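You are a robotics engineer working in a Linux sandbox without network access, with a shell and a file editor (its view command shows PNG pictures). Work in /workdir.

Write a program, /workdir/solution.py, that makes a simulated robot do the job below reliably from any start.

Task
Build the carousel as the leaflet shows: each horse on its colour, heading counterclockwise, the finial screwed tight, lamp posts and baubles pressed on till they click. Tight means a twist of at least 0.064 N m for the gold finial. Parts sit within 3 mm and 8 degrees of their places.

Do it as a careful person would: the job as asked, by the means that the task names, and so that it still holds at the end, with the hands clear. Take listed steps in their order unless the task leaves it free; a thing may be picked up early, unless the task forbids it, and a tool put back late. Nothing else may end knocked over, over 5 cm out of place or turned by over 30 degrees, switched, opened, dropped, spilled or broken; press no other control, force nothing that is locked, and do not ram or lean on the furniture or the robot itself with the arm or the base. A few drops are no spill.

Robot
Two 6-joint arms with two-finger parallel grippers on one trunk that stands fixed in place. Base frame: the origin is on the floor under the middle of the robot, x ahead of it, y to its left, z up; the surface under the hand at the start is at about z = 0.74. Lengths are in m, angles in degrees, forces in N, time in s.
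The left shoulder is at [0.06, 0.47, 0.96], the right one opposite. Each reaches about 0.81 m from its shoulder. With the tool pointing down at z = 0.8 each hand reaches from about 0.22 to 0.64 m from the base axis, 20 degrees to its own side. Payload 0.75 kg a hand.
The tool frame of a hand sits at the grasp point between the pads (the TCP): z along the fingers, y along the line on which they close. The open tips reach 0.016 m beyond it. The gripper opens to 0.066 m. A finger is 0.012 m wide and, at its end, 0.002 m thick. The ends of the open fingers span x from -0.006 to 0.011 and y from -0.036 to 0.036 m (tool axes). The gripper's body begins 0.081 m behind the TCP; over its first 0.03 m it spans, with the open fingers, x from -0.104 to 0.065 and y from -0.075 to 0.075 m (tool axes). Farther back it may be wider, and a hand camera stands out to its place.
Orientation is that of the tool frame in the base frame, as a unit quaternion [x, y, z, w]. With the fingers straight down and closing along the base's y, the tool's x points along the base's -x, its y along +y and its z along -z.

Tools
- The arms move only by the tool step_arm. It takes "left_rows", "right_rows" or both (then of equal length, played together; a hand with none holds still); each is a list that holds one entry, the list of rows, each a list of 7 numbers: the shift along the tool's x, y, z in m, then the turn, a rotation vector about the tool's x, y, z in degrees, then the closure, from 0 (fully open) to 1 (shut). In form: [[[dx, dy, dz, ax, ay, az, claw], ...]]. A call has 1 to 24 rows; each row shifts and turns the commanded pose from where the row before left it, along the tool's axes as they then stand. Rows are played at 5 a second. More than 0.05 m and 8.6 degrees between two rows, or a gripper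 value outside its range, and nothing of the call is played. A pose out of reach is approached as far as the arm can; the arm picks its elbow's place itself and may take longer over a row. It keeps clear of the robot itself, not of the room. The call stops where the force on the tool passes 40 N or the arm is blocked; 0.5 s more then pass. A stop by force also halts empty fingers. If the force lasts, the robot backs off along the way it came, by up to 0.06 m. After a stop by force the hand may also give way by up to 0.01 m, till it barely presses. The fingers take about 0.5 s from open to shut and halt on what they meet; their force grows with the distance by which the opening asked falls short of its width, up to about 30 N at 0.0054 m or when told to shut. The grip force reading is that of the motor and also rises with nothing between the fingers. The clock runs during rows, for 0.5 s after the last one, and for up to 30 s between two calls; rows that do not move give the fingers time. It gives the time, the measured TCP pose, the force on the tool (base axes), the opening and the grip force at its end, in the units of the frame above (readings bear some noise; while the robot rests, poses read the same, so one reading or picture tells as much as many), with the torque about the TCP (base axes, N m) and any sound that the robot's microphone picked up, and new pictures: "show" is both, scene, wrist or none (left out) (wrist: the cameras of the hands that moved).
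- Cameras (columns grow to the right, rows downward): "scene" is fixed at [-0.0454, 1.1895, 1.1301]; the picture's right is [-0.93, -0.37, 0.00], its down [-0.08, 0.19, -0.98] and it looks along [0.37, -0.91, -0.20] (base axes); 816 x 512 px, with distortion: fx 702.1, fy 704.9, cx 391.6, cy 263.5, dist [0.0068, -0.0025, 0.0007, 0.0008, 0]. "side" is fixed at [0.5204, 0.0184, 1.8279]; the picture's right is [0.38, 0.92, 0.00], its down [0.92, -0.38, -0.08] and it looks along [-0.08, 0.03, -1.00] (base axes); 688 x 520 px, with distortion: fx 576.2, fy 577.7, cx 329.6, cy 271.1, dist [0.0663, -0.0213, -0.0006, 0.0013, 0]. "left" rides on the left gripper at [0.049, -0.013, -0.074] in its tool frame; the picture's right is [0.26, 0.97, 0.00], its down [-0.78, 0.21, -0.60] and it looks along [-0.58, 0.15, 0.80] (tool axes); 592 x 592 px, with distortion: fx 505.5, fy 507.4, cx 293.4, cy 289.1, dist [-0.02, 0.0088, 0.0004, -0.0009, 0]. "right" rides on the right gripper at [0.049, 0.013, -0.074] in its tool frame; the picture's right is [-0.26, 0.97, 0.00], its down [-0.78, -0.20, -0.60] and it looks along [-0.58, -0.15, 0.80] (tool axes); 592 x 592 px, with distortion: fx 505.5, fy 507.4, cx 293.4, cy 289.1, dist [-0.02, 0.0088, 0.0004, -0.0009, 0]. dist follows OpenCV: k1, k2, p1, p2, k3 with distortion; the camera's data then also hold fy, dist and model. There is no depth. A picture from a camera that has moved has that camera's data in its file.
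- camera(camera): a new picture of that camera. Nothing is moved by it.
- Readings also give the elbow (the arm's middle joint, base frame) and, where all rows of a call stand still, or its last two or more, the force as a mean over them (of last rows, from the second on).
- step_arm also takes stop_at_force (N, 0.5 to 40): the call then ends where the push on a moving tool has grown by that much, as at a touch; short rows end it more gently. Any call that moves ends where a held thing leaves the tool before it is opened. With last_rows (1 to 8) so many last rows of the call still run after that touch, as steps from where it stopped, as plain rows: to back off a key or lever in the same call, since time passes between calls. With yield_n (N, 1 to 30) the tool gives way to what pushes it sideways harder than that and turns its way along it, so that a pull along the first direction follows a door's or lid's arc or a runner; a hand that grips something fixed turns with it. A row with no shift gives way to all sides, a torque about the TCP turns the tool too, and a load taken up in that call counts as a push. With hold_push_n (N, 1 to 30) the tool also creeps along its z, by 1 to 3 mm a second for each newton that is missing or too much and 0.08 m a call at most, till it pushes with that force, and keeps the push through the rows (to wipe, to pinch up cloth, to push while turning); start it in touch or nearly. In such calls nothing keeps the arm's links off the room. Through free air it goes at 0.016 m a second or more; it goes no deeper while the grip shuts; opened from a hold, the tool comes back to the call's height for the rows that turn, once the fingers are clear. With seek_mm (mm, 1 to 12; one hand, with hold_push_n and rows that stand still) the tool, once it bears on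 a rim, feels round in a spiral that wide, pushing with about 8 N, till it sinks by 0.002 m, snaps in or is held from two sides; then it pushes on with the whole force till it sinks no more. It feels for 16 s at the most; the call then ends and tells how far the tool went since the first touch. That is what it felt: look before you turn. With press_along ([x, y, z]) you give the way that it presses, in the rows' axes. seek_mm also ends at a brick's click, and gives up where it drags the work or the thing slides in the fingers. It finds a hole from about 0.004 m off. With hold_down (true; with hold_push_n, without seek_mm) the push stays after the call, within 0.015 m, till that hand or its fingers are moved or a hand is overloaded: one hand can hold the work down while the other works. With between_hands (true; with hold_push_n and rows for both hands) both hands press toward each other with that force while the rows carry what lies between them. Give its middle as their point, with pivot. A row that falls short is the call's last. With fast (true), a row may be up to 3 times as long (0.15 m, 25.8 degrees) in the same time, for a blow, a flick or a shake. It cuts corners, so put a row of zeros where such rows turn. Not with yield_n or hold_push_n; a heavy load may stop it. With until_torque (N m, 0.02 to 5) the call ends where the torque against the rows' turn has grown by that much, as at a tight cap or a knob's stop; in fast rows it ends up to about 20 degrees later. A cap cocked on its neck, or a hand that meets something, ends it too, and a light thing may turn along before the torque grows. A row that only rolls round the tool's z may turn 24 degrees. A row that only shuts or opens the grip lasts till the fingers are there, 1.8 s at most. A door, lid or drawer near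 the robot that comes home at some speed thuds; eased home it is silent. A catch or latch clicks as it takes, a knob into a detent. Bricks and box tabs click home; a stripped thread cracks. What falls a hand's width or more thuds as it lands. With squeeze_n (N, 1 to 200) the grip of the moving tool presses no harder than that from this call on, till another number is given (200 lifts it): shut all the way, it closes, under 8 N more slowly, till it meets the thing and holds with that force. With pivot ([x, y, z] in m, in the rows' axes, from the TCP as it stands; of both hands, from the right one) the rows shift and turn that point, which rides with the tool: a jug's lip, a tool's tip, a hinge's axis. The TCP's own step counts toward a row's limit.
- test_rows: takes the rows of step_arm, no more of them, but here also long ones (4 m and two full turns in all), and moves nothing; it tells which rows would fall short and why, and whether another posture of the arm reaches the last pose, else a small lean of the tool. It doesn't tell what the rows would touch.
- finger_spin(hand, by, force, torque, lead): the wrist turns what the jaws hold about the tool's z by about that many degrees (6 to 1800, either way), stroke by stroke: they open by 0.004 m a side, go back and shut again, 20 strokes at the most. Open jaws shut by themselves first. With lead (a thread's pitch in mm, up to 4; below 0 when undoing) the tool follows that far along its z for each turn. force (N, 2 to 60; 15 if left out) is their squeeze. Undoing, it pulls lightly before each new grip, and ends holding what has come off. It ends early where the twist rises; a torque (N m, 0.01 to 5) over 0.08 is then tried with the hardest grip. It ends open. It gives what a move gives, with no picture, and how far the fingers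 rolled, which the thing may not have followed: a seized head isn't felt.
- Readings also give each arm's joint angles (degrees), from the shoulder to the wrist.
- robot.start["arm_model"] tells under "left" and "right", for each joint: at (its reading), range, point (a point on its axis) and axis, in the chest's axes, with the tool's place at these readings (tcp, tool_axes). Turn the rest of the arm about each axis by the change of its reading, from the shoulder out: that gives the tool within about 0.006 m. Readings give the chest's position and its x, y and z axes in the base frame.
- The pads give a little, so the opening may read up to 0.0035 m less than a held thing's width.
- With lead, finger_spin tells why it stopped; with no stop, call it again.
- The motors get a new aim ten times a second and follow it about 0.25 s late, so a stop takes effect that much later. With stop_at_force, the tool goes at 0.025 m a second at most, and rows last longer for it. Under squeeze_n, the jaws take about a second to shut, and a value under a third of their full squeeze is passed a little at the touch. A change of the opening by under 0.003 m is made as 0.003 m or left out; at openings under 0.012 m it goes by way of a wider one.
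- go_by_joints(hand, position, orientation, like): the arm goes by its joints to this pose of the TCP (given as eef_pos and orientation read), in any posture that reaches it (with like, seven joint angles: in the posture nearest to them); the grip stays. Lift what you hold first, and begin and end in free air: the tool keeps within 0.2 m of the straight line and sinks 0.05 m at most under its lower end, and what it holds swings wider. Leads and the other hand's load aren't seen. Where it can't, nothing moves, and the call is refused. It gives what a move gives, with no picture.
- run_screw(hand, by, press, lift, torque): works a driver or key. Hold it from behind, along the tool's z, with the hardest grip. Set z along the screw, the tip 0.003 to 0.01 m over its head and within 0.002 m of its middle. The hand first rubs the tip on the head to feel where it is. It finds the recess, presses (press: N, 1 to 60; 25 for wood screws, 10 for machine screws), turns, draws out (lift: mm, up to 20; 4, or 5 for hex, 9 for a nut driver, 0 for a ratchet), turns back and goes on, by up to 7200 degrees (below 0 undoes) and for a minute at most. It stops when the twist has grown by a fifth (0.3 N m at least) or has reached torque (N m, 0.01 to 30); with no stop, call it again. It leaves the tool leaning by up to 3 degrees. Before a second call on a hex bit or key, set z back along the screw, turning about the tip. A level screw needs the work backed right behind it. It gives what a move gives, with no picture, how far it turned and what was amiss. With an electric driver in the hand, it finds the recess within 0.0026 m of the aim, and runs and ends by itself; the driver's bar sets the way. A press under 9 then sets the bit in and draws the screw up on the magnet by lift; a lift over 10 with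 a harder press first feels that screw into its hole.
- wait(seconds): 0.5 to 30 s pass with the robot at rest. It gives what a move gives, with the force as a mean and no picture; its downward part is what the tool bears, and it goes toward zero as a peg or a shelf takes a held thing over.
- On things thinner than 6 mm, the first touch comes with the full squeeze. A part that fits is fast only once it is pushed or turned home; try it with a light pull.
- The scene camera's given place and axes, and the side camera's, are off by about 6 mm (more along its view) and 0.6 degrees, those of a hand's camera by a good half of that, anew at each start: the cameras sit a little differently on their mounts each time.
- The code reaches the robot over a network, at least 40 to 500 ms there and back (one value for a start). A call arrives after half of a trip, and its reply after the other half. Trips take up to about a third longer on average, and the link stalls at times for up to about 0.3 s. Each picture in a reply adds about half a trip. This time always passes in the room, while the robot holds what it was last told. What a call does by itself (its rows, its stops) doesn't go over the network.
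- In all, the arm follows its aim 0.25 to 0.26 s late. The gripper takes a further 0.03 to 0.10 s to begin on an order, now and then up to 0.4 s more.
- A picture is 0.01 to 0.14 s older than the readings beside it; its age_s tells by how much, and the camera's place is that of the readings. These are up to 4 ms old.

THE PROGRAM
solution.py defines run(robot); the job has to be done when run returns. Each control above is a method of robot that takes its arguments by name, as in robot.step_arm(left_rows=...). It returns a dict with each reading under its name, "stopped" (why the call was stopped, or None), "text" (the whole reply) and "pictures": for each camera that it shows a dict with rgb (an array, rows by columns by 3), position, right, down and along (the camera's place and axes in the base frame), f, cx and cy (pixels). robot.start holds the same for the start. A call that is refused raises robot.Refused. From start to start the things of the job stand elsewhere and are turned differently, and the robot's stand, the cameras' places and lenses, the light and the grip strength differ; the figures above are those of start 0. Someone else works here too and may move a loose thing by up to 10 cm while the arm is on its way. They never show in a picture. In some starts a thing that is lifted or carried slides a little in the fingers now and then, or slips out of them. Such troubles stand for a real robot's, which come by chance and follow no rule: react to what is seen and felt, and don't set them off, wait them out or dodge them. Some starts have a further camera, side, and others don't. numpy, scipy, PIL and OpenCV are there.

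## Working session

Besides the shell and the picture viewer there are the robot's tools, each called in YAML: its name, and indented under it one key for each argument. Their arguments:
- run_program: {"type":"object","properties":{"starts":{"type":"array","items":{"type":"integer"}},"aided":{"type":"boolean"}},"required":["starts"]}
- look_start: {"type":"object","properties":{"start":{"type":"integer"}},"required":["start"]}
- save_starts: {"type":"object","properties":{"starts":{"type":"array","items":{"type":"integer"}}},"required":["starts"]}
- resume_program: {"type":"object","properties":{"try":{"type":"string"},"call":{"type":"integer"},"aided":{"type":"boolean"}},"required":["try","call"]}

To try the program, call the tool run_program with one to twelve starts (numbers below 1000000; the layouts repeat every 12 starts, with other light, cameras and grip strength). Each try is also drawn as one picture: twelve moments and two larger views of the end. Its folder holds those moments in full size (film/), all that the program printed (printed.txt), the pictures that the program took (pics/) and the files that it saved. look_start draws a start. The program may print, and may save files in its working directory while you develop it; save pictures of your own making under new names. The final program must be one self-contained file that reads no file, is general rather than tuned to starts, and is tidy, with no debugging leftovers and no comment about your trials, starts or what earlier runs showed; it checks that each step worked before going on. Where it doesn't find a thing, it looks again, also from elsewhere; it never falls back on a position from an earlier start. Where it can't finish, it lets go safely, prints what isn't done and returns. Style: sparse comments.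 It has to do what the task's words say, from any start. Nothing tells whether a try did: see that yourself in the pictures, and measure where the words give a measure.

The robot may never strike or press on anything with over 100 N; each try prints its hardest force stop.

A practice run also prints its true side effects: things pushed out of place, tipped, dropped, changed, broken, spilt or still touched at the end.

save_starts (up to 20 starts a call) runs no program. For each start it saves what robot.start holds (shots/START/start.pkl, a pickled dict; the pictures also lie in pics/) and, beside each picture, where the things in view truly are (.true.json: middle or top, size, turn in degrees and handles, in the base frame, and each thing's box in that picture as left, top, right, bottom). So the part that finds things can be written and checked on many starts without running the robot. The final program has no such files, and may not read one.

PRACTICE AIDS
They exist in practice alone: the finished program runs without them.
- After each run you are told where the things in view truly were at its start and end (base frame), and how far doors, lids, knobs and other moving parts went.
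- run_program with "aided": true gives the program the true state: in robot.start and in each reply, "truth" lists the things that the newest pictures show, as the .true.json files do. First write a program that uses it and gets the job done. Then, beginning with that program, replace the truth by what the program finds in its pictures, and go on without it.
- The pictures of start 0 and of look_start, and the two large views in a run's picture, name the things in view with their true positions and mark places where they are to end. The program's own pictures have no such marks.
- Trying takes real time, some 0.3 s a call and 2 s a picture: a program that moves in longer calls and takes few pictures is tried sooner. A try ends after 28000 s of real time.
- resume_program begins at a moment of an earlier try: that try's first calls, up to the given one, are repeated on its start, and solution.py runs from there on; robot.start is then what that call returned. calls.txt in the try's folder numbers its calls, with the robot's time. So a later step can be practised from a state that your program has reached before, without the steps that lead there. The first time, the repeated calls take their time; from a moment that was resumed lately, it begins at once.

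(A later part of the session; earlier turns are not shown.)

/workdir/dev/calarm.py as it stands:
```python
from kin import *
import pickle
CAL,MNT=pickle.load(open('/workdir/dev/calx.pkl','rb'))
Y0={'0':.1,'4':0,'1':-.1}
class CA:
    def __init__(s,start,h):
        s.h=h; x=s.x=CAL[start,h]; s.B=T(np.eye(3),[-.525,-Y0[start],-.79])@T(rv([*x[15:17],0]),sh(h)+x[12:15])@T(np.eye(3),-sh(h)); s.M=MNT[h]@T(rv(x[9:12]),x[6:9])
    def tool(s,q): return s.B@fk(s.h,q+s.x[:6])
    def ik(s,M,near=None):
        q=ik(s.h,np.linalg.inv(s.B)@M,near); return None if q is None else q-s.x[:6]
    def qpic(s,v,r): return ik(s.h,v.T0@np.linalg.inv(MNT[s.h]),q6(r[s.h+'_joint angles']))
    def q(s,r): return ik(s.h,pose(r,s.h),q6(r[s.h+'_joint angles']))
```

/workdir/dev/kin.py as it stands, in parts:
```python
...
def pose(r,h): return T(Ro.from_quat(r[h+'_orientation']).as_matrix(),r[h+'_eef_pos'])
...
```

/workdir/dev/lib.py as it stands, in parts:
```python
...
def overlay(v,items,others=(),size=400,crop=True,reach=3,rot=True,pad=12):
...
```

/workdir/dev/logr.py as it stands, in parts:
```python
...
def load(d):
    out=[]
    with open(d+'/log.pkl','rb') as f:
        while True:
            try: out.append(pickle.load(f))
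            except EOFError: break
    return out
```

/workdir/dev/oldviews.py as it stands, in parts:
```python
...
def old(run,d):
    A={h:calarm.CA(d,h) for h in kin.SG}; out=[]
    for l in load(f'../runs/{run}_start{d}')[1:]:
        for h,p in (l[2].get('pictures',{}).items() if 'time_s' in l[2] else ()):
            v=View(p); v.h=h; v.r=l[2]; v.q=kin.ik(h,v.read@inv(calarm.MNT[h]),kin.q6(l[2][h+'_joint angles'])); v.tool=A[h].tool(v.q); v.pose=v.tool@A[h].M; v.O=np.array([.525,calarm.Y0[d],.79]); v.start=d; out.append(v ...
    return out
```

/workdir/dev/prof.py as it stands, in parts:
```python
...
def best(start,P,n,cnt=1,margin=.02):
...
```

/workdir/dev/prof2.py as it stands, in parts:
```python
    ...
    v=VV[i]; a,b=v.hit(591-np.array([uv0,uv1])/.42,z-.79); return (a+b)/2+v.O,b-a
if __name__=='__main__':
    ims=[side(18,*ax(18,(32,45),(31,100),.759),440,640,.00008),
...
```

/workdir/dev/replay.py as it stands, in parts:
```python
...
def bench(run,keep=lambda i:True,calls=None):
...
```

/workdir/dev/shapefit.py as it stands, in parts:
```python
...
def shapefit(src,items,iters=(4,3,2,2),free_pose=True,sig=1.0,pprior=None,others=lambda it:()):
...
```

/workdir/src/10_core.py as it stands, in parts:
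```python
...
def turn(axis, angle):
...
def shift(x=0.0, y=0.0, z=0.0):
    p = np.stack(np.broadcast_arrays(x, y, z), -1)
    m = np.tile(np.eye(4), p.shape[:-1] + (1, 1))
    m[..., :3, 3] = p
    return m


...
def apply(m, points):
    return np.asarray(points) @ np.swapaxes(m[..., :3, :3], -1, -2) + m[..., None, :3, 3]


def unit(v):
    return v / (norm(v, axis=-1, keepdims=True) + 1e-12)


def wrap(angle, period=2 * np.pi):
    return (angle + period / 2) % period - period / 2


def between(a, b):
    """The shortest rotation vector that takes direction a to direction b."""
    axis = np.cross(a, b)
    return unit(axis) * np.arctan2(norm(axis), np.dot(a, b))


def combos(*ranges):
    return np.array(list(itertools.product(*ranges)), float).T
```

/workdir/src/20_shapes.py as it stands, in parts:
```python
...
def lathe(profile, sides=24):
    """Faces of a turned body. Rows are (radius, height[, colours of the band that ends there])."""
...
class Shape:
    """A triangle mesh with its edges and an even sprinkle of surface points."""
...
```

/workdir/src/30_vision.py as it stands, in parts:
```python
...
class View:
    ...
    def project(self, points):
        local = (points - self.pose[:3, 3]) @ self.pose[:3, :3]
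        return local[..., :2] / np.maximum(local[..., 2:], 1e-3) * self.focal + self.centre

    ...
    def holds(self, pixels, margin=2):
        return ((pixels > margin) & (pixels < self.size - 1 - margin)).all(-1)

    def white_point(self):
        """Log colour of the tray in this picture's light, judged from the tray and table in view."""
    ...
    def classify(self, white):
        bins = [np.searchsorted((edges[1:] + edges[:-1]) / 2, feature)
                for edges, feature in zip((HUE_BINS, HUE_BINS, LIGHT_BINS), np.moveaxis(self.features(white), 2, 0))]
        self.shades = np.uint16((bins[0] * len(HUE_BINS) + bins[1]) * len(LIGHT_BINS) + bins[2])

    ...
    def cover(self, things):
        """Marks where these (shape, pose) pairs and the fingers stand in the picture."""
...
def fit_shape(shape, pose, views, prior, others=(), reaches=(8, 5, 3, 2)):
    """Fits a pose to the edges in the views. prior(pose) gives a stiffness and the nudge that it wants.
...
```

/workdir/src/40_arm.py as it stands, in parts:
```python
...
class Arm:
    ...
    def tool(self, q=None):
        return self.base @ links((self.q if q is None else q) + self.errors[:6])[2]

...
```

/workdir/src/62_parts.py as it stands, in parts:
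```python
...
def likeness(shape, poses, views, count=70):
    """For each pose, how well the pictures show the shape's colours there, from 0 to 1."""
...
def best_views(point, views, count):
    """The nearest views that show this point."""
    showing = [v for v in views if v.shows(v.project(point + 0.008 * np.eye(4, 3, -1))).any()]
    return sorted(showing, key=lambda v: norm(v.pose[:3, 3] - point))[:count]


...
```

```bash
cd /workdir; cat src/62_parts.py src/70_bench.py; for f in lib replay oldviews shapefit t10 exp logr mock; do echo "#### $f"; cat dev/$f.py; done; cat solution.py
```

```text
# ---------------------------------------------------------------- finding the parts

class Kind:
    """A sort of part. `period` is the turn about its axis after which it is the same (0: round);
    `rests` are the tilts at which it stands or lies."""

    def __init__(self, name, shape, colour, period, rests):
        self.name, self.shape, self.colour = name, shape, colour
        self.period, self.rests = period * DEG, np.array(rests) * DEG


POST = Kind("lamp post", post_shape(), GOLD, 0, (0, 90, 90, 90, 70, 110))
BAUBLE = Kind("bauble", bauble_shape(), PURPLE, 0, (0, 84, 84, 84, 50, 130))
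FINIAL = Kind("finial", finial_shape(), GOLD, 0, (0, 88, 108))
LOWER = Kind("lower column", column_shape(TEAL), TEAL, 90, (0, 90))
UPPER = Kind("upper column", column_shape(WHITE), WHITE, 90, (0, 90))
CANOPY = Kind("canopy", canopy_shape(), PINK, 90, (0, 0, 8))
HORSES = [Kind(f"{name} horse", horse_shape(colour), colour, 360, (0,))
          for name, colour in zip(("purple", "white", "pink", "teal"), PATCHES)]
SEARCH_ORDER = [CANOPY, HORSES[0], HORSES[2], HORSES[3], LOWER, UPPER, HORSES[1], BAUBLE, FINIAL, POST]
SEARCH_AREA = np.moveaxis(np.mgrid[-0.32:0.2:0.005, -0.55:0.55:0.005], 0, -1)
RANDOM = np.random.default_rng(1)


def dropped(shape, poses):
    """The poses lowered or raised till the shape touches the ground."""
    points = apply(poses, shape.vertices[::1 + len(shape.vertices) // 90])
    return shift(z=(ground(points) - points[..., 2]).max(-1)) @ poses


def likeness(shape, poses, views, count=70):
    """For each pose, how well the pictures show the shape's colours there, from 0 to 1."""
    owner = shape.owner[:count]
    points, colours = apply(poses, shape.points[:count]), shape.colours[owner]
    normals = shape.normals[owner] @ np.swapaxes(poses[:, :3, :3], 1, 2)
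    agreed, seen = 0, 0
    for view in views:
        pixels = view.project(points)
        facing = np.clip(3 * (unit(view.pose[:3, 3] - points) * normals).sum(-1), 0, 1)
        weight = facing * view.shows(pixels) * (colours < OTHER)
        agreed, seen = agreed + (view.share(pixels, colours) * weight).sum(1), seen + weight.sum(1)
    return agreed / (seen + 0.03 * count * (1 + len(views)))


def best_views(point, views, count):
    """The nearest views that show this point."""
    showing = [v for v in views if v.shows(v.project(point + 0.008 * np.eye(4, 3, -1))).any()]
    return sorted(showing, key=lambda v: norm(v.pose[:3, 3] - point))[:count]


def colour_spots(colour, views, count):
    """Places above the ground where the views agree on this colour."""
    points = np.float32([np.dstack([SEARCH_AREA, ground(SEARCH_AREA) + height * MM]) for height in (7, 17, 30, 48)])
    votes, voters = 0, 0.3
    for view in views:
        pixels = view.project(points)
        shown = view.shows(pixels)
        votes, voters = votes + view.share(pixels, colour) * shown, voters + shown
    votes = np.array([cv2.GaussianBlur(layer, (0, 0), 0.7) for layer in np.float32(votes / voters)])
    top = votes.max(0)
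    i, j = np.nonzero((top >= cv2.dilate(top, np.ones((7, 7), np.uint8))) & (top > 0.2))
    return points[votes.argmax(0)[i, j], i, j][np.argsort(-top[i, j])[:count]]


def guess_pose(kind, spot, views, count=500):
    """The resting pose of a part about this spot that looks most like the pictures, and its likeness."""
    shape = kind.shape
    spins = RANDOM.uniform(0, 2 * np.pi, (2, count))
    poses = turn(Z, spins[0]) @ turn(Y, RANDOM.choice(kind.rests, count)) @ turn(Z, spins[1])
    anchors = RANDOM.choice(shape.points[shape.colours[shape.owner] == kind.colour], count)
    poses[:, :3, 3] = spot - apply(poses, anchors[:, None])[:, 0]
    poses = dropped(shape, poses)
    scores = likeness(shape, poses, views, 40)
    return poses[np.argsort(-scores)[:12]], scores.max()


def polish(shape, poses, views, rounds=(1, 0.7, 0.5, 0.3)):
    """Shakes these poses about, keeping the best ones."""
    for size in rounds:
        parents = poses[RANDOM.integers(len(poses), size=160)]
        middles = apply(parents, shape.middle[None])[:, 0]
        tries = shift(*(middles + size * RANDOM.normal(0, 2.5 * MM + shape.radius / 16, (160, 3))).T)
        turns = size * RANDOM.normal(0, 1, (160, 3)) * (1, 1, 2.5) * 0.0022 / shape.radius
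        tries[:, :3, :3] = Rotation.from_rotvec(turns).as_matrix()
        poses = np.r_[poses, tries @ shift(*-middles.T) @ parents]
        scores = likeness(shape, poses, views)
        best = np.argsort(-scores)[:8]
        poses = poses[best]
    return poses[0], scores[best[0]]


def loosely(kind, start, reach=5 * MM, tilt=10 * DEG):
    """A prior for fit_shape that holds a part near the pose `start`."""
    def prior(pose):
        stiffness = np.diag(np.repeat([1 / reach, 1 / tilt], 3) ** 2)
        if not kind.period:
            stiffness[3:, 3:] += 1e6 * np.outer(pose[:3, 2], pose[:3, 2])
        middle = shift(*kind.shape.middle)
        return stiffness, gap(pose @ middle, start @ middle)
    return prior


def search(kind, views, things, wanted):
    """Poses of up to so many parts of a kind, in views that are covered by the things known so far."""
    found, shape = [], kind.shape
    guesses = []
    for spot in colour_spots(kind.colour, views, 4 + 5 * wanted):
        near = best_views(spot, views, 5)
        if near:
            guesses.append((*guess_pose(kind, spot, near), near))
    guesses.sort(key=lambda guess: -guess[1])
    fits = []
    for poses, _, near in guesses[:2 + 3 * wanted]:
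        pose, score = polish(shape, poses, near)
        if score > 0.3:
            fits += [refine(kind, start, near, things) for start in look_alikes(kind, pose)]
    for pose, quality in sorted(fits, key=lambda fit: -fit[1]):
        if len(found) < wanted and quality > 0.22 and not any(overlap(shape, pose, shape, other) for other, _ in found):
            found.append((pose, quality))
    return found


def look_alikes(kind, pose):
    """A pose and those that are easily taken for it."""
    middle = apply(pose, kind.shape.middle[None])[0]
    poses = [pose]
    if kind.period == 90 * DEG:
        poses += [pose @ turn(Z, angle * DEG) for angle in ((45,) if kind is CANOPY else (30, 60))]
    if kind in (BAUBLE, LOWER) and abs(pose[2, 2]) < 0.85:
        poses += [shift(*middle) @ turn(Z, np.pi) @ shift(*-middle) @ p for p in poses]
    return poses


def refine(kind, start, views, things):
    """Fits a part's edges; gives the pose and how good it is, from 0 to 1."""
    near = [(shape, pose) for shape, pose in things if norm(pose[:3, 3] - start[:3, 3]) < 0.25]
    pose, met, _, _ = fit_shape(kind.shape, start, views[:4], loosely(kind, start), near, (7, 4, 3, 2))
    return pose, met * likeness(kind.shape, pose[None], views, 200)[0]


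def overlap(shape, pose, other, other_pose):
    """Whether two shapes stand in the same place."""
    distances = cKDTree(apply(other_pose, other.points)).query(apply(pose, shape.points[:200]))[0]
    return (distances < 2.5 * MM).mean() > 0.2

# ---------------------------------------------------------------- the bench as the robot knows it

DOWN = np.array([0, 0, -1.0])


class Bench:
    """Both arms, the parts and the fixed things around them."""

    def __init__(self, robot):
        self.robot = robot
        self.arms = [Arm(robot, side) for side in ("left", "right")]
        self.views = []
        self.parts = []
        self.scenery = np.float32(np.maximum(0.06, TABLE_Z + 1.9 * (FLOOR_PLAN[..., 0] - 0.15)))

    def terrain(self, *without):
        return Terrain(self.scenery, [(p.shape, p.pose) for p in self.parts if p not in without and p.pose is not None])

    def other(self, arm):
        return self.arms[arm is self.arms[0]]

    def park(self, arm):
        if np.abs(arm.q - PARKED).max() > 6 * DEG:
            travel(arm, PARKED, self.terrain())

    def look_at(self, arm, target, distance, sight=DOWN, margin=0.03):
        """Takes a picture of a point, from as near to this line of sight as the arm can."""
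        self.park(self.other(arm))
        terrain = self.terrain()
        q, sights, cost = viewpoints(arm, target, distance * np.array([0.85, 1, 1.15]), terrain, margin)
        if not len(q):
            raise Trouble(f"the {arm.side} camera cannot be brought there")
        travel(arm, q[np.argmin(cost + 8 * norm(sights - sight, axis=1) ** 2 + 0.2 * norm(q - arm.q, axis=1))], terrain)
        return arm.look()

    def find_deck(self, arm):
        for target in ((0, 0, 0), (0, 0.15, 0), (0, -0.15, 0), (-0.12, 0, 0), (-0.12, 0.25, 0), (-0.12, -0.25, 0)):
            view = self.look_at(arm, np.array(target), 0.34, margin=0.07)
            guess = spot_deck(view, 0.3, np.arange(0, 360, 10) * DEG)
            sighting = guess is not None and sight_deck(view, guess)
            if sighting:
                arm.stand = inv(guess) @ arm.stand
                arm.calibrate(view.q, *sighting)
                self.views.append(view)
                return
        raise Trouble("the carousel's deck is not to be seen")

    def calibrate(self, arm, count=10):
        """Looks at the deck from postures that differ as much as they can."""
        self.find_deck(arm)
        terrain, visited = self.terrain(), [arm.q]
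        while len(arm.sightings) < count:
            if len(visited) > 2 * count:
                raise Trouble("the deck is not seen well enough")
            margin = 0.06 if len(arm.sightings) < 4 else 0.025
            q, sights, cost = viewpoints(arm, np.zeros(3), (0.17, 0.22, 0.28, 0.34), terrain, margin)
            novelty = norm((q[:, None] - visited) * (3, 2, 1.5, 1, 1, 0.8), axis=2).min(1)
            visited.append(q[np.argmax(novelty - 0.3 * cost - 0.12 * norm(q - arm.q, axis=1) - 9 * (sights[:, 2] > -0.55))])
            travel(arm, visited[-1], terrain)
            view = arm.look()
            guess = spot_deck(view, 0.07, np.arange(-8, 9, 4) * DEG)
            sighting = guess is not None and sight_deck(view, guess)
            if sighting:
                arm.calibrate(view.q, *sighting)
                self.views.append(view)

    def sweep(self, arm):
        """Pictures of this arm's half of the bench."""
        side = -arm.signs[0]
        for x, y in ((0.13, 0.02), (0.1, 0.17), (0.1, 0.34), (-0.04, 0.37), (-0.19, 0.3), (-0.03, 0.2), (-0.19, 0.13),
                     (-0.17, -0.02)):
            self.views.append(self.look_at(arm, np.array([x, side * y, TRAY_Z]), 0.3))
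#### lib
import glob,sys,pickle,json,time
sys.path.insert(0,'/workdir'); sys.path.insert(0,'/workdir/dev')
from mont import mont
from logr import load
for _f in sorted(glob.glob('/workdir/src/[0-9]*.py')): exec(compile(open(_f).read(),_f,'exec'))
np.set_printoptions(suppress=True,linewidth=200,precision=2)
COLS=[(200,160,100),(120,120,120),(255,200,0),(255,255,255),(150,0,255),(0,200,160),(255,90,150),(0,0,0),(0,0,255),(60,30,0)]
def labelimg(v): return np.uint8(COLS)[ODDS.argmax(0)[v.shades]]
def overlay(v,items,others=(),size=400,crop=True,reach=3,rot=True,pad=12):
    P=[]
    for sh,po in items:
        p,n,c=v.outline(sh,po,others,3)
        if len(p): f,w=v.match(p,n,c,reach); P.append((v.project(p),f,w))
    if not P: return np.zeros((size,size,3),np.uint8)
    uv,f,w=(np.concatenate(a) for a in zip(*P))
    if crop: c=(uv.min(0)+uv.max(0))/2; r=(uv.max(0)-uv.min(0)).max()/2+pad
    else: c=(v.size-1)/2; r=v.size.max()/2
    s=size/2/r*(-1 if rot else 1); A=np.array([[s,0,size/2-s*c[0]],[0,s,size/2-s*c[1]]])
    im=cv2.warpAffine(v.rgb,A,(size,size),flags=cv2.INTER_CUBIC)[...,::-1].copy()
    for a,b,ww in zip(uv,f,w):
        good=ww>.3 and norm(a-b)<1.2
        cv2.circle(im,tuple(np.round((A@[*a,1])*16).astype(int)),16,(0,255,0) if good else (0,0,255),-1,cv2.LINE_AA,4)
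    return im
#### replay
from lib import *
Y0={0:.1,2:.1,7:.1,1:-.1,3:-.1,10:-.1,11:-.1}
class R: pass
def bench(run,keep=lambda i:True,calls=None):
    d='/workdir/runs/'+run; L=load(d); r=R(); r.start=L[0][2]; b=Bench(r); b.layout=int(run.split('start')[1])%12; b.O=np.array([.525,Y0.get(b.layout,0),.79]); T={}
    for a,c in zip(b.arms,pickle.load(open(d+'/cal.pkl','rb'))): a.stand,a.bracket,a.errors,a.sightings=c
    i=0
    for n,l in enumerate(L[1:],1):
        for t in l[2].get('truth',[]) or []: T[t['name'],tuple(t['centre'])]=t
        for a in b.arms:
            if a.side in l[2].get('pictures',{}) and 'time_s' in l[2]:
                if keep(i) and (calls is None or n in calls):
                    a.note(l[2]); a.rest=lambda **k:None; v=a.look(); v.call=n; b.views.append(v)
                i+=1
    b.truth=[dict(t,c=np.array(t['centre'])-b.O) for t in T.values()]; b.log=L if calls is not None else None
    return b
#### oldviews
from lib import *
import calarm,kin
def old(run,d):
    A={h:calarm.CA(d,h) for h in kin.SG}; out=[]
    for l in load(f'../runs/{run}_start{d}')[1:]:
        for h,p in (l[2].get('pictures',{}).items() if 'time_s' in l[2] else ()):
            v=View(p); v.h=h; v.r=l[2]; v.q=kin.ik(h,v.read@inv(calarm.MNT[h]),kin.q6(l[2][h+'_joint angles'])); v.tool=A[h].tool(v.q); v.pose=v.tool@A[h].M; v.O=np.array([.525,calarm.Y0[d],.79]); v.start=d; out.append(v)
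    return out
#### shapefit
from lib import *
import lib,re
def build(src,vals,*a):
    g=dict(vars(lib)); it=dict(vals)
    exec(re.sub(r'<([\w.]+)>',lambda m:repr(float(it[m[1]])),src),g); return g['f'](*a)
def shapefit(src,items,iters=(4,3,2,2),free_pose=True,sig=1.0,pprior=None,others=lambda it:()):
    # items: [args, pose, views]; <7.0> or <7.0a> marks a fitted number
    names=list(dict.fromkeys(re.findall(r'<([\w.]+)>',src))); x0=np.array([float(re.sub('[a-z]','',n)) for n in names]); x=x0.copy(); n=len(x)
    for reach in iters:
        S={a:[build(src,zip(names,x+.03*e),*a) for e in np.eye(n+1,n,-1)] for a in {it[0] for it in items}}
        H=np.eye(n)/sig**2; g=(x0-x)/sig**2; back=[]; met=[]
        for it in items:
            a,pose,views=it[:3]; s=S[a][0]; E=s.edges; dE=[]
            for o in S[a][1:]:
                d1=o.edges-E; d2=o.edges[:,::-1]-E; dE.append(np.where((np.abs(d1).sum((1,2))<np.abs(d2).sum((1,2)))[:,None,None],d1,d2)/.03)
            dE=np.array(dE); A=[];b=[];W=[]; about=apply(pose,s.middle[None])[0]
            for v in views:
                p,nr,c=v.outline(s,pose,others(it),3)
                if len(p)<4: continue
                f,w=v.match(p,nr,c,reach); l=apply(inv(pose),p); d=E[:,1]-E[:,0]
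                t=np.clip(((l[:,None]-E[:,0])*d).sum(2)/(d*d).sum(1),0,1); k=norm(E[:,0]+t[...,None]*d-l[:,None],axis=2).argmin(1); t=t[np.arange(len(l)),k][:,None]
                mv=(dE[:,k,0]*(1-t)+dE[:,k,1]*t)@pose[:3,:3].T; sl=v.slopes(p,nr,about)
                A.append(np.c_[(mv*sl[:,:3]).sum(2).T,sl]); b.append(((f-v.project(p))*nr).sum(1)); W.append(w)
            if not A: back.append(None); continue
            A,b,W=map(np.concatenate,(A,b,W)); met.append((np.minimum(2*W,1)/(1+(b/1.2)**4)).mean()); W=W/(1+(b/(.5*reach))**2)**2/4
            N=A.T@(W[:,None]*A); r=A.T@(W*b); P,pull=pprior(it) if pprior else (np.diag(np.repeat([1/.003,1/.05],3)**2)*(1 if free_pose else 1e8),np.zeros(6))
            Np=inv(N[n:,n:]+P); rp=r[n:]+P@pull
            H+=N[:n,:n]-N[:n,n:]@Np@N[n:,:n]; g+=r[:n]-N[:n,n:]@Np@rp; back.append((Np,rp,N[n:,:n],about))
        dx=np.linalg.solve(H,g); x=x+dx
        for it,bk in zip(items,back):
            if bk: it[1]=shift(*bk[3])@twist(bk[0]@(bk[1]-bk[2]@dx))@shift(*-bk[3])@it[1]
        print('reach',reach,'met %.2f'%np.mean(met))
    sd=np.sqrt(np.diag(inv(H))); print('  '.join(f'{k}={v:.2f}({s:.2f})' for k,v,s in zip(names,x,sd)))
    return lambda *a: build(src,zip(names,x),*a)
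#### t10
from replay import *
NAMES={'bauble':'purple bauble','finial':'gold finial','canopy':'striped canopy'}
for s in map(int,sys.argv[1:]):
    b=bench(f'010_start{s}'); things=[(DECK,np.eye(4))]; res=[]
    for k in SEARCH_ORDER:
        t=time.process_time()
        for v in b.views: v.cover(things)
        t1=time.process_time(); f=search(k,b.views,things,4 if k in(POST,BAUBLE) else 1); tr=[x for x in b.truth if x['name']==NAMES.get(k.name,k.name)]
        out=''
        for p,q in f:
            m=apply(p,k.shape.middle[None])[0]; x=min(tr,key=lambda x:norm(x['c']-m)); e=(m-x['c'])/MM; dt=np.arccos(p[2,2])/DEG-x['tilt']
            out+=' | q%.2f e%.0f,%.0f,%.0f t%.0f'%(q,*e,dt)+(' y%.0f'%(wrap(np.arctan2(p[1,0],p[0,0])-x['yaw']*DEG,k.period)/DEG) if k.period else ''); things.append((k.shape,p)); res.append((k.name,p,q,x))
        print(s,k.name[:12].ljust(12),'%.1f %.1f'%(t1-t,time.process_time()-t1),len(f),out)
    pickle.dump(res,open(f'det{s}.pkl','wb'))
#### exp
from lib import *
import calarm,kin
from logr import Log
class EA:
    def __init__(s,robot,h,st):
        s.robot=robot; s.h=h; s.sg=np.array([1,1,1,1,1,1.]); s.sg[[0,3,5]]=kin.SG[h]; c=calarm.CA(st,h); s.sh=shift(*kin.sh(h)); s.base=c.B@s.sh; s.off=c.x[:6]*s.sg; s.mount=c.M; s.c=0
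        s.note(robot.start); s.aim=s.q.copy(); s.dir=np.zeros(6)
    def note(s,r):
        s.r=r; j=kin.q6(r[s.h+'_joint angles'])*s.sg; s.q=angles(inv(s.sh)@kin.pose(r,s.h),j); s.F=np.array(r[s.h+'_contact_force']); return r
    def tool(s,q=None): return s.base@links((s.q if q is None else q)+s.off)[2]
    def ik(s,M,near=None): return angles(inv(s.base)@M,near)-s.off
    def goq(s,q):
        M=s.sh@links(q)[2]; s.dir=np.sign(q-s.q)
        r=s.robot.go_by_joints(hand=s.h,position=list(M[:3,3]),orientation=list(Rotation.from_matrix(M[:3,:3]).as_quat()),like=kin.q7(q*s.sg)); s.aim=q.copy(); return s.note(r)
    def go(s,M):
        q=s.ik(M); return s.goq(q-sag(q)+FRICTION*np.sign(q-s.q))
    def play(s,qs,c=None,**k):
        if c is not None: s.c=c
        Q=[s.aim]
        for q in qs:
            v=untwist(inv(links(Q[-1])[2])@links(np.array(q))[2]); n=int(max(norm(v[:3])/.045,norm(v[3:])/(8*DEG)))+1
            Q+=list(np.linspace(Q[-1],q,n+1)[1:])
        P=links(np.array(Q))[2]; rows=[]
        for a,b in zip(P,P[1:]):
            v=untwist(inv(a)@b); rows.append([*map(float,v[:3]),*map(float,v[3:]/DEG),float(s.c)])
        r=s.robot.step_arm(**{s.h+'_rows':[rows]},**k); s.aim=np.array(qs[-1]); return s.note(r)
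    def still(s,n=1,c=None,**k): return s.play([s.aim]*n,c,**k)
    def view(s):
        r=s.still(show='wrist'); v=View(r['pictures'][s.h]); v.pose=s.tool()@s.mount; return v
def which(robot):
    th=robot.start['truth']
    return {-0.045:'0',-0.145:'4',-0.245:'1'}[[t for t in th if t['name']=='purple horse'][0]['centre'][1]]
def toolpose(p,az,lean,roll=0): return frame(kin.tool(az,lean,roll),p)
#### logr
import pickle,time
class Log:
    def __init__(s,robot):
        s._r=robot; s.Refused=robot.Refused; s.start=robot.start; s._f=open('log.pkl','wb'); s.n=0
        pickle.dump(('start',{},robot.start,time.time()),s._f); s._f.flush()
    def __getattr__(s,name):
        f=getattr(s._r,name)
        def g(**k):
            s.n+=1
            r=f(**k); pickle.dump((name,k,r,time.time()),s._f); s._f.flush(); return r
        return g
def load(d):
    out=[]
    with open(d+'/log.pkl','rb') as f:
        while True:
            try: out.append(pickle.load(f))
            except EOFError: break
    return out
#### mock
from lib import *
import kin
class Refused(Exception): pass
class Mock:
    """kinematics only; pictures painted from the model"""
    Refused=Refused
    def __init__(s,start=0,y0=.1,items=()):
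        s.start=pickle.load(open(f'/workdir/shots/{start}/start.pkl','rb')); s.q={h:kin.q6(s.start[h+'_joint angles']) for h in kin.SG}
        s.aim={h:kin.fk(h,s.q[h]) for h in kin.SG}; s.o={h:.066 for h in kin.SG}; s.W=shift(.525,y0,.79); s.items=list(items); s.n=0
        s.M={h:inv(kin.pose(s.start,h))@View(s.start['pictures'][h]).read for h in kin.SG}
    def paint(s,h):
        p=dict(s.start['pictures'][h]); C=kin.fk(h,s.q[h])@s.M[h]; p.update(position=C[:3,3],right=C[:3,0],down=C[:3,1],along=C[:3,2],dist=np.zeros(5)); v=View(p); v.pose=inv(s.W)@C
        rgb=np.uint8([(200,160,115),(133,127,120),(200,140,40),(240,230,205),(150,90,200),(50,160,140),(230,90,140),(35,35,35),(150,70,100),(50,40,30)])
        im=np.zeros((592,592,3),np.uint8); im[:]=rgb[0]
        for sh,po in [(TRAY,np.eye(4)),(DECK,np.eye(4))]+s.items:
            c=apply(po,sh.corners.reshape(-1,3)).reshape(-1,3,3); f=((v.pose[:3,3]-c[:,0])*(sh.normals@po[:3,:3].T)).sum(1)>0
            f&=((c-v.pose[:3,3])@v.pose[:3,2]).min(1)>.01
            for t,k in zip(v.project(c[f]),sh.colours[f]): cv2.fillConvexPoly(im,np.int32(np.round(t*16)),rgb[k].tolist(),8,4)
        p['rgb']=cv2.GaussianBlur(im,(0,0),.8); return p
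    def reply(s,show=()):
        s.n+=1; r=dict(stopped=None,text='',time_s=s.n,pictures={h:s.paint(h) for h in show})
        for h in kin.SG:
            M=kin.fk(h,s.q[h]); r.update({h+'_eef_pos':M[:3,3],h+'_orientation':Rotation.from_matrix(M[:3,:3]).as_quat(),h+'_joint angles':kin.q7(s.q[h]),h+'_contact_force':[0,0,0],h+'_moment':[0,0,0],h+'_opening':s.o[h],h+'_grip_force':0})
        return r
    def follow(s,h,near):
        g=np.array([1,1,1,1,1,1.]); g[[0,3,5]]=kin.SG[h]; a=angles(inv(shift(*kin.sh(h)))@s.aim[h],near*g); c=a+sag(a)
        s.q[h]=np.clip(s.q[h]*g,c-FRICTION,c+FRICTION)*g
    def go_by_joints(s,hand,position,orientation,like):
        s.aim[hand]=frame(Rotation.from_quat(orientation).as_matrix(),position); s.follow(hand,kin.q6(like)); return s.reply()
    def step_arm(s,show=None,**k):
        hs=[h for h in kin.SG if h+'_rows' in k]
        for h in hs:
            rows=k[h+'_rows'][0]; assert 1<=len(rows)<=24
            for r in rows:
                assert norm(r[:3])<=.05 and norm(r[3:6])<=8.6 and 0<=r[6]<=1,r
                s.aim[h]=s.aim[h]@twist(np.r_[r[:3],np.array(r[3:6])*DEG]); s.follow(h,s.q[h]); s.o[h]=.066*(1-r[6])
        return s.reply(hs if show=='wrist' else ())
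import sys; sys.path.insert(0,'/workdir/dev')
from lib import *
from logr import Log
def run(robot):
    robot=Log(robot); b=Bench(robot); t=time.process_time()
    for a in b.arms:
        b.calibrate(a); b.sweep(a)
    pickle.dump([(a.stand,a.bracket,a.errors,a.sightings) for a in b.arms],open('cal.pkl','wb'))
    print('cpu',time.process_time()-t,[len(a.sightings) for a in b.arms],len(b.views))
```

View /workdir/start0/pics/000_side.png

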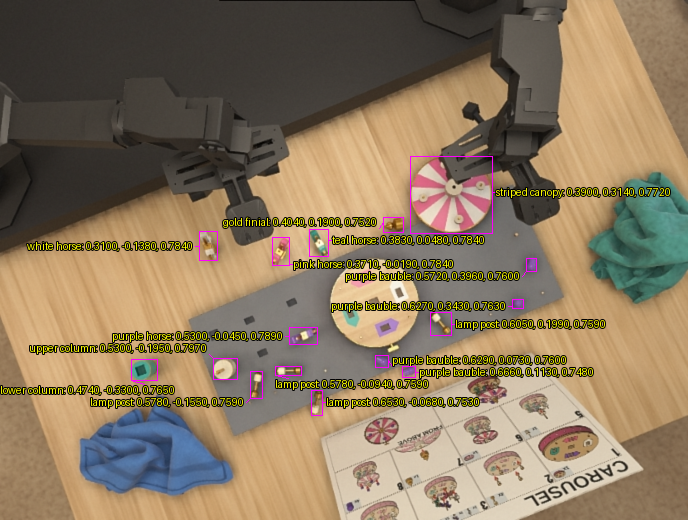

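```bash
cd /workdir/dev; cat > closeups.py <<'E'
from oldviews import *
NAMES={'bauble':'purple bauble','finial':'gold finial','canopy':'striped canopy'}
KINDS={NAMES.get(k.name,k.name):k for k in SEARCH_ORDER}
def closeups(d,run='005'):
    V=old(run,d); T={}; white=np.array([4.9,4.85,4.8])
    for v in V:
        o=v.r[v.h+'_opening']; v.screens=[(FINGER,v.tool@shift(y=o/2)),(FINGER_MATE,v.tool@shift(y=-o/2))]
        w=v.white_point(); white=white if w is None else w; v.white=white; v.classify(white); v.cover([(DECK,np.eye(4))])
        for t in v.r.get('truth',[]): T[t['name'],tuple(t['centre'])]=dict(t,c=np.array(t['centre'])-v.O)
    return V,list(T.values())
E
cat > t11.py <<'E'
from closeups import *
for d in '01':
    V,T=closeups(d); print(d,len(V))
    for t in sorted(T,key=lambda t:t['name']):
        ds=sorted(round(norm(v.pose[:3,3]-t['c'])*1000) for v in V if v.holds(v.project(t['c']),30))
        print(t['name'],t['c']*1000,np.array(t['size'])*1000,t['yaw'],t['tilt'],ds[:6])
print(T[0])
E
python3 t11.py
```

```text
0 12
gold finial [-121.   90.  -38.] [24. 24. 35.] 78.0 86 [154, 165, 298, 459]
lamp post [ 128. -168.  -37.] [14. 14. 46.] -6.0 112 [242, 307]
lamp post [  53. -194.  -31.] [14. 14. 46.] -20.0 90 [241]
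lamp post [ 80.  99. -31.] [14. 14. 46.] -74.0 90 [131, 394, 400, 550]
lamp post [  53. -255.  -31.] [14. 14. 46.] 57.0 90 [211]
lower column [ -51. -430.  -25.] [34. 34. 50.] -93.0 0 [123]
pink horse [-154. -119.   -6.] [43. 13. 88.] 127.0 0 [251]
purple bauble [ 47. 296. -30.] [16. 16. 22.] 142.0 83 [135, 136, 338, 354, 702]
purple bauble [102. 243. -27.] [16. 16. 22.] -90.0 0 [102, 156, 163, 386, 387, 679]
purple bauble [104. -27. -30.] [16. 16. 22.] -143.0 83 [466, 483]
purple bauble [141.  13. -42.] [16. 16. 22.] -91.0 83 [206, 478, 494]
purple horse [   5. -145.   -1.] [43. 13. 88.] -90.0 0 []
striped canopy [-135.  214.  -18.] [145. 145.  46.] -11.0 7 [179, 241, 569]
teal horse [-142.  -52.   -6.] [43. 13. 88.] -172.0 0 [228, 314]
upper column [   5. -295.    7.] [ 34.  34. 104.] -90.0 0 []
white horse [-215. -238.   -6.] [43. 13. 88.] 173.0 0 []
1 13
gold finial [-27. 312. -26.] [24. 24. 35.] -125.0 86 [154]
lamp post [ 104. -218.  -31.] [14. 14. 46.] -18.0 90 [140, 163, 233, 452, 600]
lamp post [ 151. -206.  -43.] [14. 14. 46.] 38.0 90 [155, 206, 275, 495, 617]
lamp post [117. -92. -31.] [14. 14. 46.] 58.0 91 [444, 506]
lamp post [  81. -302.  -31.] [14. 14. 46.] -65.0 90 [124, 170, 270, 463, 661]
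lower column [ -63. -352.  -25.] [34. 34. 50.] -54.0 0 [132, 190, 381]
pink horse [-207. -139.   -6.] [43. 13. 88.] -108.0 0 [150]
purple bauble [ 40. 267. -30.] [16. 16. 22.] 21.0 83 [180]
purple bauble [104. 272. -30.] [16. 16. 22.] 72.0 83 [232]
purple bauble [113.  19. -30.] [16. 16. 22.] -20.0 83 [427]
purple bauble [ 77. 190. -30.] [16. 16. 22.] -58.0 83 [250, 313]
purple horse [   5. -145.   -1.] [43. 13. 88.] -90.0 0 [334, 485]
striped canopy [-98. 192. -15.] [145. 145.  46.] 3.0 0 [162, 243]
teal horse [-170.   -7.   -6.] [43. 13. 88.] 8.0 0 []
upper column [-170. -312.  -33.] [ 34.  34. 104.] -67.0 90 [169, 169, 198, 238]
white horse [-200.  -59.   -6.] [43. 13. 88.] -109.0 0 []
{'name': 'pink horse', 'centre': [0.318, -0.239, 0.784], 'size': [0.043, 0.013, 0.088], 'yaw': -108.0, 'tilt': 0, 'foot_top_z': [0.74, 0.828], 'c': array([-0.21, -0.14, -0.01])}
```

```bash
cd /workdir/dev; cat > t12.py <<'E'
from closeups import *
def crop(v,c,r,size=330):
    uv=v.project(c); R=r*v.focal[0]/((c-v.pose[:3,3])@v.pose[:3,2]); s=-size/2/R
    A=np.array([[s,0,size/2-s*uv[0]],[0,s,size/2-s*uv[1]]]); return cv2.warpAffine(v.rgb,A,(size,size),flags=cv2.INTER_CUBIC)[...,::-1].copy()
ims=[]
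for d in '01':
    V,T=closeups(d)
    for t in sorted(T,key=lambda t:t['name']):
        for v in sorted(V,key=lambda v:norm(v.pose[:3,3]-t['c']))[:2]:
            if v.holds(v.project(t['c']),30) and norm(v.pose[:3,3]-t['c'])<.171: ims.append(crop(v,t['c'],max(t['size'])*.62))
print(len(ims)); 
while len(ims)%5: ims.append(ims[0]*0)
cv2.imwrite('../v/m.png',np.vstack([np.hstack(ims[i:i+5]) for i in range(0,len(ims),5)]))
E
rm -f ../v/m.png; python3 t12.py
```

```text
17
```

View /workdir/v/m.png

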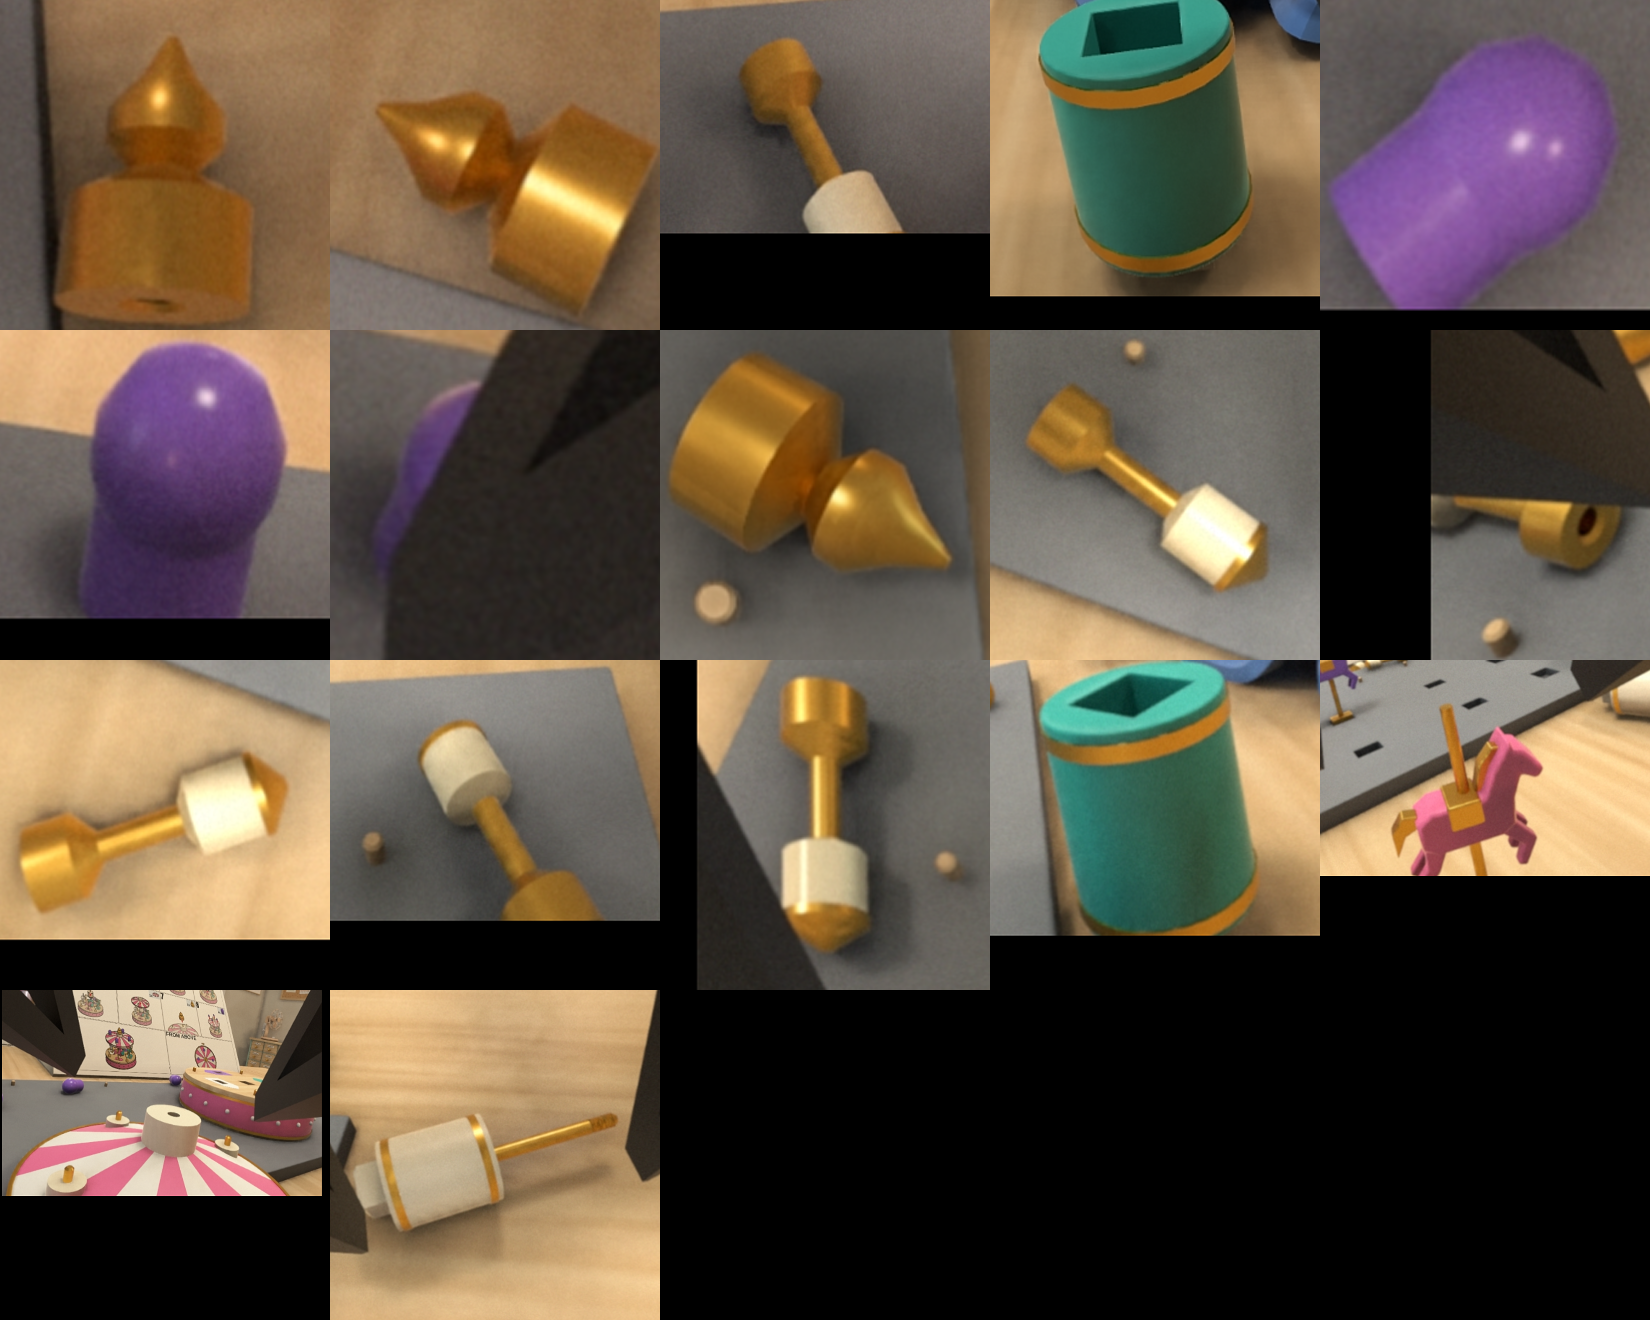

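```bash
cd /workdir/dev; cat > gt.py <<'E'
from closeups import *
from replay import bench
MID={'lamp post':(0,0,23),'purple bauble':(0,0,11),'gold finial':(0,0,17.5),'lower column':(0,0,25),'upper column':(0,0,52),'striped canopy':(0,0,23)}
def mid(name): return np.array(MID.get(name,(5,0,44)))*MM
def cprior(kind,name,c,tilt,s=.8):
    def prior(pose):
        S=np.diag(np.repeat([1/(s*MM),1/(8*DEG)],3)**2); pull=np.zeros(6); pull[:3]=c-apply(pose,mid(name)[None])[0]; z=pose[:3,2]
        if not kind.period: S[3:,3:]+=1e6*np.outer(z,z)
        if tilt==0: S[3,3]+=1e5; S[4,4]+=1e5; pull[3:]=between(z,np.array([0,0,1.]))
        else: a=unit(np.cross([0,0,1],z)); S[3:,3:]+=np.outer(a,a)/(.7*DEG)**2; pull[3:]=a*(tilt*DEG-np.arccos(z[2]))
        return S,pull
    return prior
def truthpose(t,views):
    k=KINDS[t['name']]; near=best_views(t['c'],views,6)
    if not near: return None
    if t['tilt']==0: P=turn(Z,np.array([t['yaw']*DEG]))
    else:
        az,sp=combos(range(0,360,6),range(0,90,15) if k.period else [0])*DEG; P=turn(Z,az)@turn(Y,t['tilt']*DEG)@turn(Z,sp)
        if k is CANOPY: P=turn(Z,az)@turn(Y,t['tilt']*DEG)@turn(Z,t['yaw']*DEG-az)
    P=shift(*t['c'])@P@shift(*-mid(t['name']))
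    s=likeness(k.shape,P,near,300); best=[]
    starts=[P[s.argmax()]]
    if t['tilt'] and k in (BAUBLE,LOWER): starts+=[shift(*t['c'])@turn(Z,a*DEG)@shift(*-t['c'])@starts[0] for a in range(45,360,45)]
    for p in starts:
        p,met,n,_=fit_shape(k.shape,p,near[:5],cprior(k,t['name'],t['c'],t['tilt']),(),(6,4,3,2)); best.append((met,p))
    return max(best,key=lambda b:b[0])
if __name__=='__main__':
  for s in sys.argv[1:]:
    if s[0]=='c': V,T=closeups(s[1])
    else:
        b=bench('010_start'+s); V,T=b.views,b.truth
        for v in V: v.cover([(DECK,np.eye(4))])
    out=[]; line=''
    for t in sorted(T,key=lambda t:t['name']):
        r=truthpose(t,V)
        if r: out.append((t,r[1])); line+=' %s%.2f'%(t['name'].split()[0][:2]+t['name'].split()[1][0],r[0])+(('[%d]'%(wrap(np.arctan2(r[1][1,2],r[1][0,2])-t['yaw']*DEG)/DEG)) if t['tilt']>30 else '')
    print(s,line); pickle.dump(out,open(f'gt{s}.pkl','wb'))
E
export OMP_NUM_THREADS=1 OPENBLAS_NUM_THREADS=1; time (python3 gt.py c0 0 1 2 3 4 5 & python3 gt.py c1 6 7 8 9 10 11; wait)
```

```text
c0  gof0.65[-179] lap0.51[-31] lap0.82[-90] lap0.73[-90] lap0.57[90] loc0.09 pih0.52 pub0.59[-179] pub0.51 pub0.61[167] stc0.11 teh0.55 upc0.88 whh0.51
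0  gof0.78[-179] lap0.65[-28] lap0.63[-90] lap0.62[-89] lap0.71[89] loc0.64 pih0.65 pub0.82[179] pub0.82 pub0.69[179] pub0.88[-179] puh0.61 stc0.13 teh0.63 upc0.58 whh0.65
1  gof0.61[-179] lap0.58[90] lap0.62[89] lap0.55[-85] lap0.53[89] loc0.57 pih0.71 pub0.76[-179] pub0.78[-179] pub0.68[-179] pub0.82[-178] puh0.67 stc0.13 teh0.64 upc0.57[-89] whh0.57
2  gof0.78[-179] lap0.60[90] lap0.63[90] lap0.65[90] lap0.64[-28] loc0.47[89] pih0.62 pub0.73[-179] pub0.84 pub0.84[179] pub0.71 puh0.70 stc0.17 teh0.66 upc0.64 whh0.62
3  gof0.69[179] lap0.63[90] lap0.59[-89] lap0.83[170] lap0.82[-179] loc0.65 pih0.69 pub0.69[-178] pub0.72[-103] pub0.71[-179] pub0.75[178] puh0.63 stc0.15 teh0.64 upc0.53 whh0.62
4  gof0.75[179] lap0.66[3] lap0.78[-89] lap0.64[84] lap0.64[-90] loc0.67 pih0.73 pub0.73[179] pub0.75[179] pub0.79[88] pub0.73[179] puh0.64 stc0.17 teh0.61 upc0.70 whh0.63
5  gof0.73[32] lap0.59[-90] lap0.66[-90] lap0.73[-90] lap0.67[-89] loc0.55 pih0.74 pub0.77[179] pub0.73[-179] pub0.74[-179] pub0.86[103] puh0.66 stc0.15 teh0.69 upc0.62[89] whh0.55
c1  gof0.42[-179] lap0.61[89] lap0.60[89] lap0.54[-85] lap0.59[89] loc0.75 pih0.60 pub0.18[-96] pub0.19[130] pub0.63[178] pub0.38[173] puh0.63 stc0.18 teh0.73 upc0.52[-89]
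6  gof0.74[-179] lap0.67[84] lap0.64[-89] lap0.57[-90] lap0.57[-90] loc0.54 pih0.65 pub0.80 pub0.71[179] pub0.75[-103] pub0.73[178] puh0.66 stc0.12 teh0.68 upc0.59 whh0.65
7  gof0.80[147] lap0.66[-90] lap0.67[-90] lap0.61[-89] lap0.72[88] loc0.59 pih0.69 pub0.74[179] pub0.72[-178] pub0.74[-179] pub0.75[-179] puh0.64 stc0.15 teh0.67 upc0.57 whh0.68
8  gof0.69 lap0.61[89] lap0.88[-169] lap0.70[90] lap0.52[-90] loc0.72 pih0.75 pub0.72[179] pub0.75[21] pub0.79[-179] pub0.75[-179] puh0.69 stc0.19 teh0.73 upc0.59 whh0.57
9  gof0.73[-35] lap0.67[-90] lap0.69[-90] lap0.87[179] lap0.54[-89] loc0.60[-89] pih0.64 pub0.71[-179] pub0.76[-179] pub0.83[178] pub0.70[89] puh0.72 stc0.12 teh0.63 upc0.53 whh0.60
10  gof0.68[-179] lap0.63[83] lap0.81[90] lap0.73[-90] lap0.65[-89] loc0.63 pih0.63 pub0.77[179] pub0.78[-178] pub0.83[-83] pub0.88[-76] puh0.63 stc0.13 teh0.69 upc0.68 whh0.60
11  gof0.74 lap0.58[90] lap0.62[-89] lap0.67[-90] lap0.60[90] loc0.63 pih0.64 pub0.74[-178] pub0.81[-179] pub0.80[-179] pub0.81[-178] puh0.71 stc0.14 teh0.66 upc0.57[-89] whh0.62
real	0m20.253s
user	0m38.736s
sys	0m1.013s
```

```bash
cd /workdir/dev; cat > sf.py <<'E'
from gt import *
from shapefit import shapefit
def items(name,sets,nv=4,maxd=.3):
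    out=[]
    for s in sets:
        V=closeups(s[1])[0] if s[0]=='c' else bench('010_start'+s).views
        G=pickle.load(open(f'gt{s}.pkl','rb'))
        for v in V: v.cover([(DECK,np.eye(4))])
        for t,p in G:
            if name in t['name']:
                near=[v for v in best_views(t['c'],V,nv) if norm(v.pose[:3,3]-t['c'])<maxd]
                oth=[(DECK,np.eye(4))]+[(KINDS[u['name']].shape,q) for u,q in G if u is not t and norm(u['c']-t['c'])<.15]
                if near: out.append([(KINDS[t['name']].colour,),p,near,t,oth])
    return out
def pp(it): t=it[3]; return cprior(KINDS[t['name']],t['name'],t['c'],t['tilt'],1.0)(it[1])
def show(f,its,n=8,size=400):
    c=sorted(((norm(v.pose[:3,3]-it[3]['c']),i,j) for i,it in enumerate(its) for j,v in enumerate(it[2]) if v.holds(v.project(it[3]['c']),50)))[:n]
    return [overlay(its[i][2][j],[(f(*its[i][0]),its[i][1])],its[i][4],size) for _,i,j in c]
def save(ims,cols=4):
    while len(ims)%cols: ims.append(ims[0]*0)
    cv2.imwrite('../v/m.png',np.vstack([np.hstack(ims[i:i+cols]) for i in range(0,len(ims),cols)]))
E
cat > t13.py <<'E'
from sf import *
S=['c0','c1','0','1','2','3','4','5']
ims=[]
for name,src in [('lamp post','''def f(c):
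    return Shape(lathe([(0,0),(2.2,0,HOLE),(<7.0>,0,GOLD),(<7.0>,<8.0>),(<2.2>,<11.5>),(<2.2>,<27.0>),(<6.5>,<30.0>,WHITE),(<6.5>,<39.5>),(<6.9>,<39.5>+.05,GOLD),(<6.9>,<41.0>),(<1.0>,<45.5>),(0,46)]),2)'''),
 ('bauble','''def f(c):
    return Shape(lathe([(0,0),(2.2,0,HOLE),(<6.8>,0,PURPLE),(<6.8>,<9.0>),(<7.6>,11.3),(<8.0>,14),(<7.0>,18),(<4.0>,20.9),(0,<22.0>)]),2)'''),
 ('finial','''def f(c):
    return Shape(lathe([(0,0),(2.5,0,HOLE),(<12.0>,0,GOLD),(<12.0>,<12.5>),(<4.5>,<16.0>),(<7.0>,<20.0>),(<7.3>,<23.5>),(<3.5>,29),(<0.8>,35),(0,35)]),2)''')]:
    its=items(name,S); print(name,len(its)); f=shapefit(src,its,pprior=pp,others=lambda it:it[4]); ims+=show(f,its,5,320)
save(ims,5)
E
rm -f ../v/m.png; time python3 t13.py
```

```text
lamp post 28
reach 4 met 0.63
reach 3 met 0.76
reach 2 met 0.77
reach 2 met 0.77
7.0=6.78(0.05)  8.0=7.88(0.16)  2.2=2.32(0.04)  11.5=11.97(0.18)  27.0=26.85(0.10)  6.5=6.56(0.04)  30.0=29.08(0.12)  39.5=39.95(0.08)  6.9=6.77(0.10)  41.0=41.45(0.16)  1.0=1.09(0.62)  45.5=45.60(0.42)
bauble 28
reach 4 met 0.68
reach 3 met 0.80
reach 2 met 0.81
reach 2 met 0.81
6.8=7.03(0.05)  9.0=8.81(0.52)  7.6=7.84(0.12)  8.0=8.18(0.08)  7.0=7.07(0.10)  4.0=4.80(0.16)  22.0=22.88(0.17)
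finial 7
reach 4 met 0.59
reach 3 met 0.72
reach 2 met 0.74
reach 2 met 0.74
12.0=11.83(0.08)  12.5=12.14(0.21)  4.5=4.10(0.34)  16.0=16.11(0.27)  7.0=7.77(0.20)  20.0=20.08(0.40)  7.3=7.83(0.20)  23.5=23.94(0.38)  3.5=3.93(0.15)  0.8=0.73(0.18)
real	0m41.789s
user	0m41.650s
sys	0m2.159s
```

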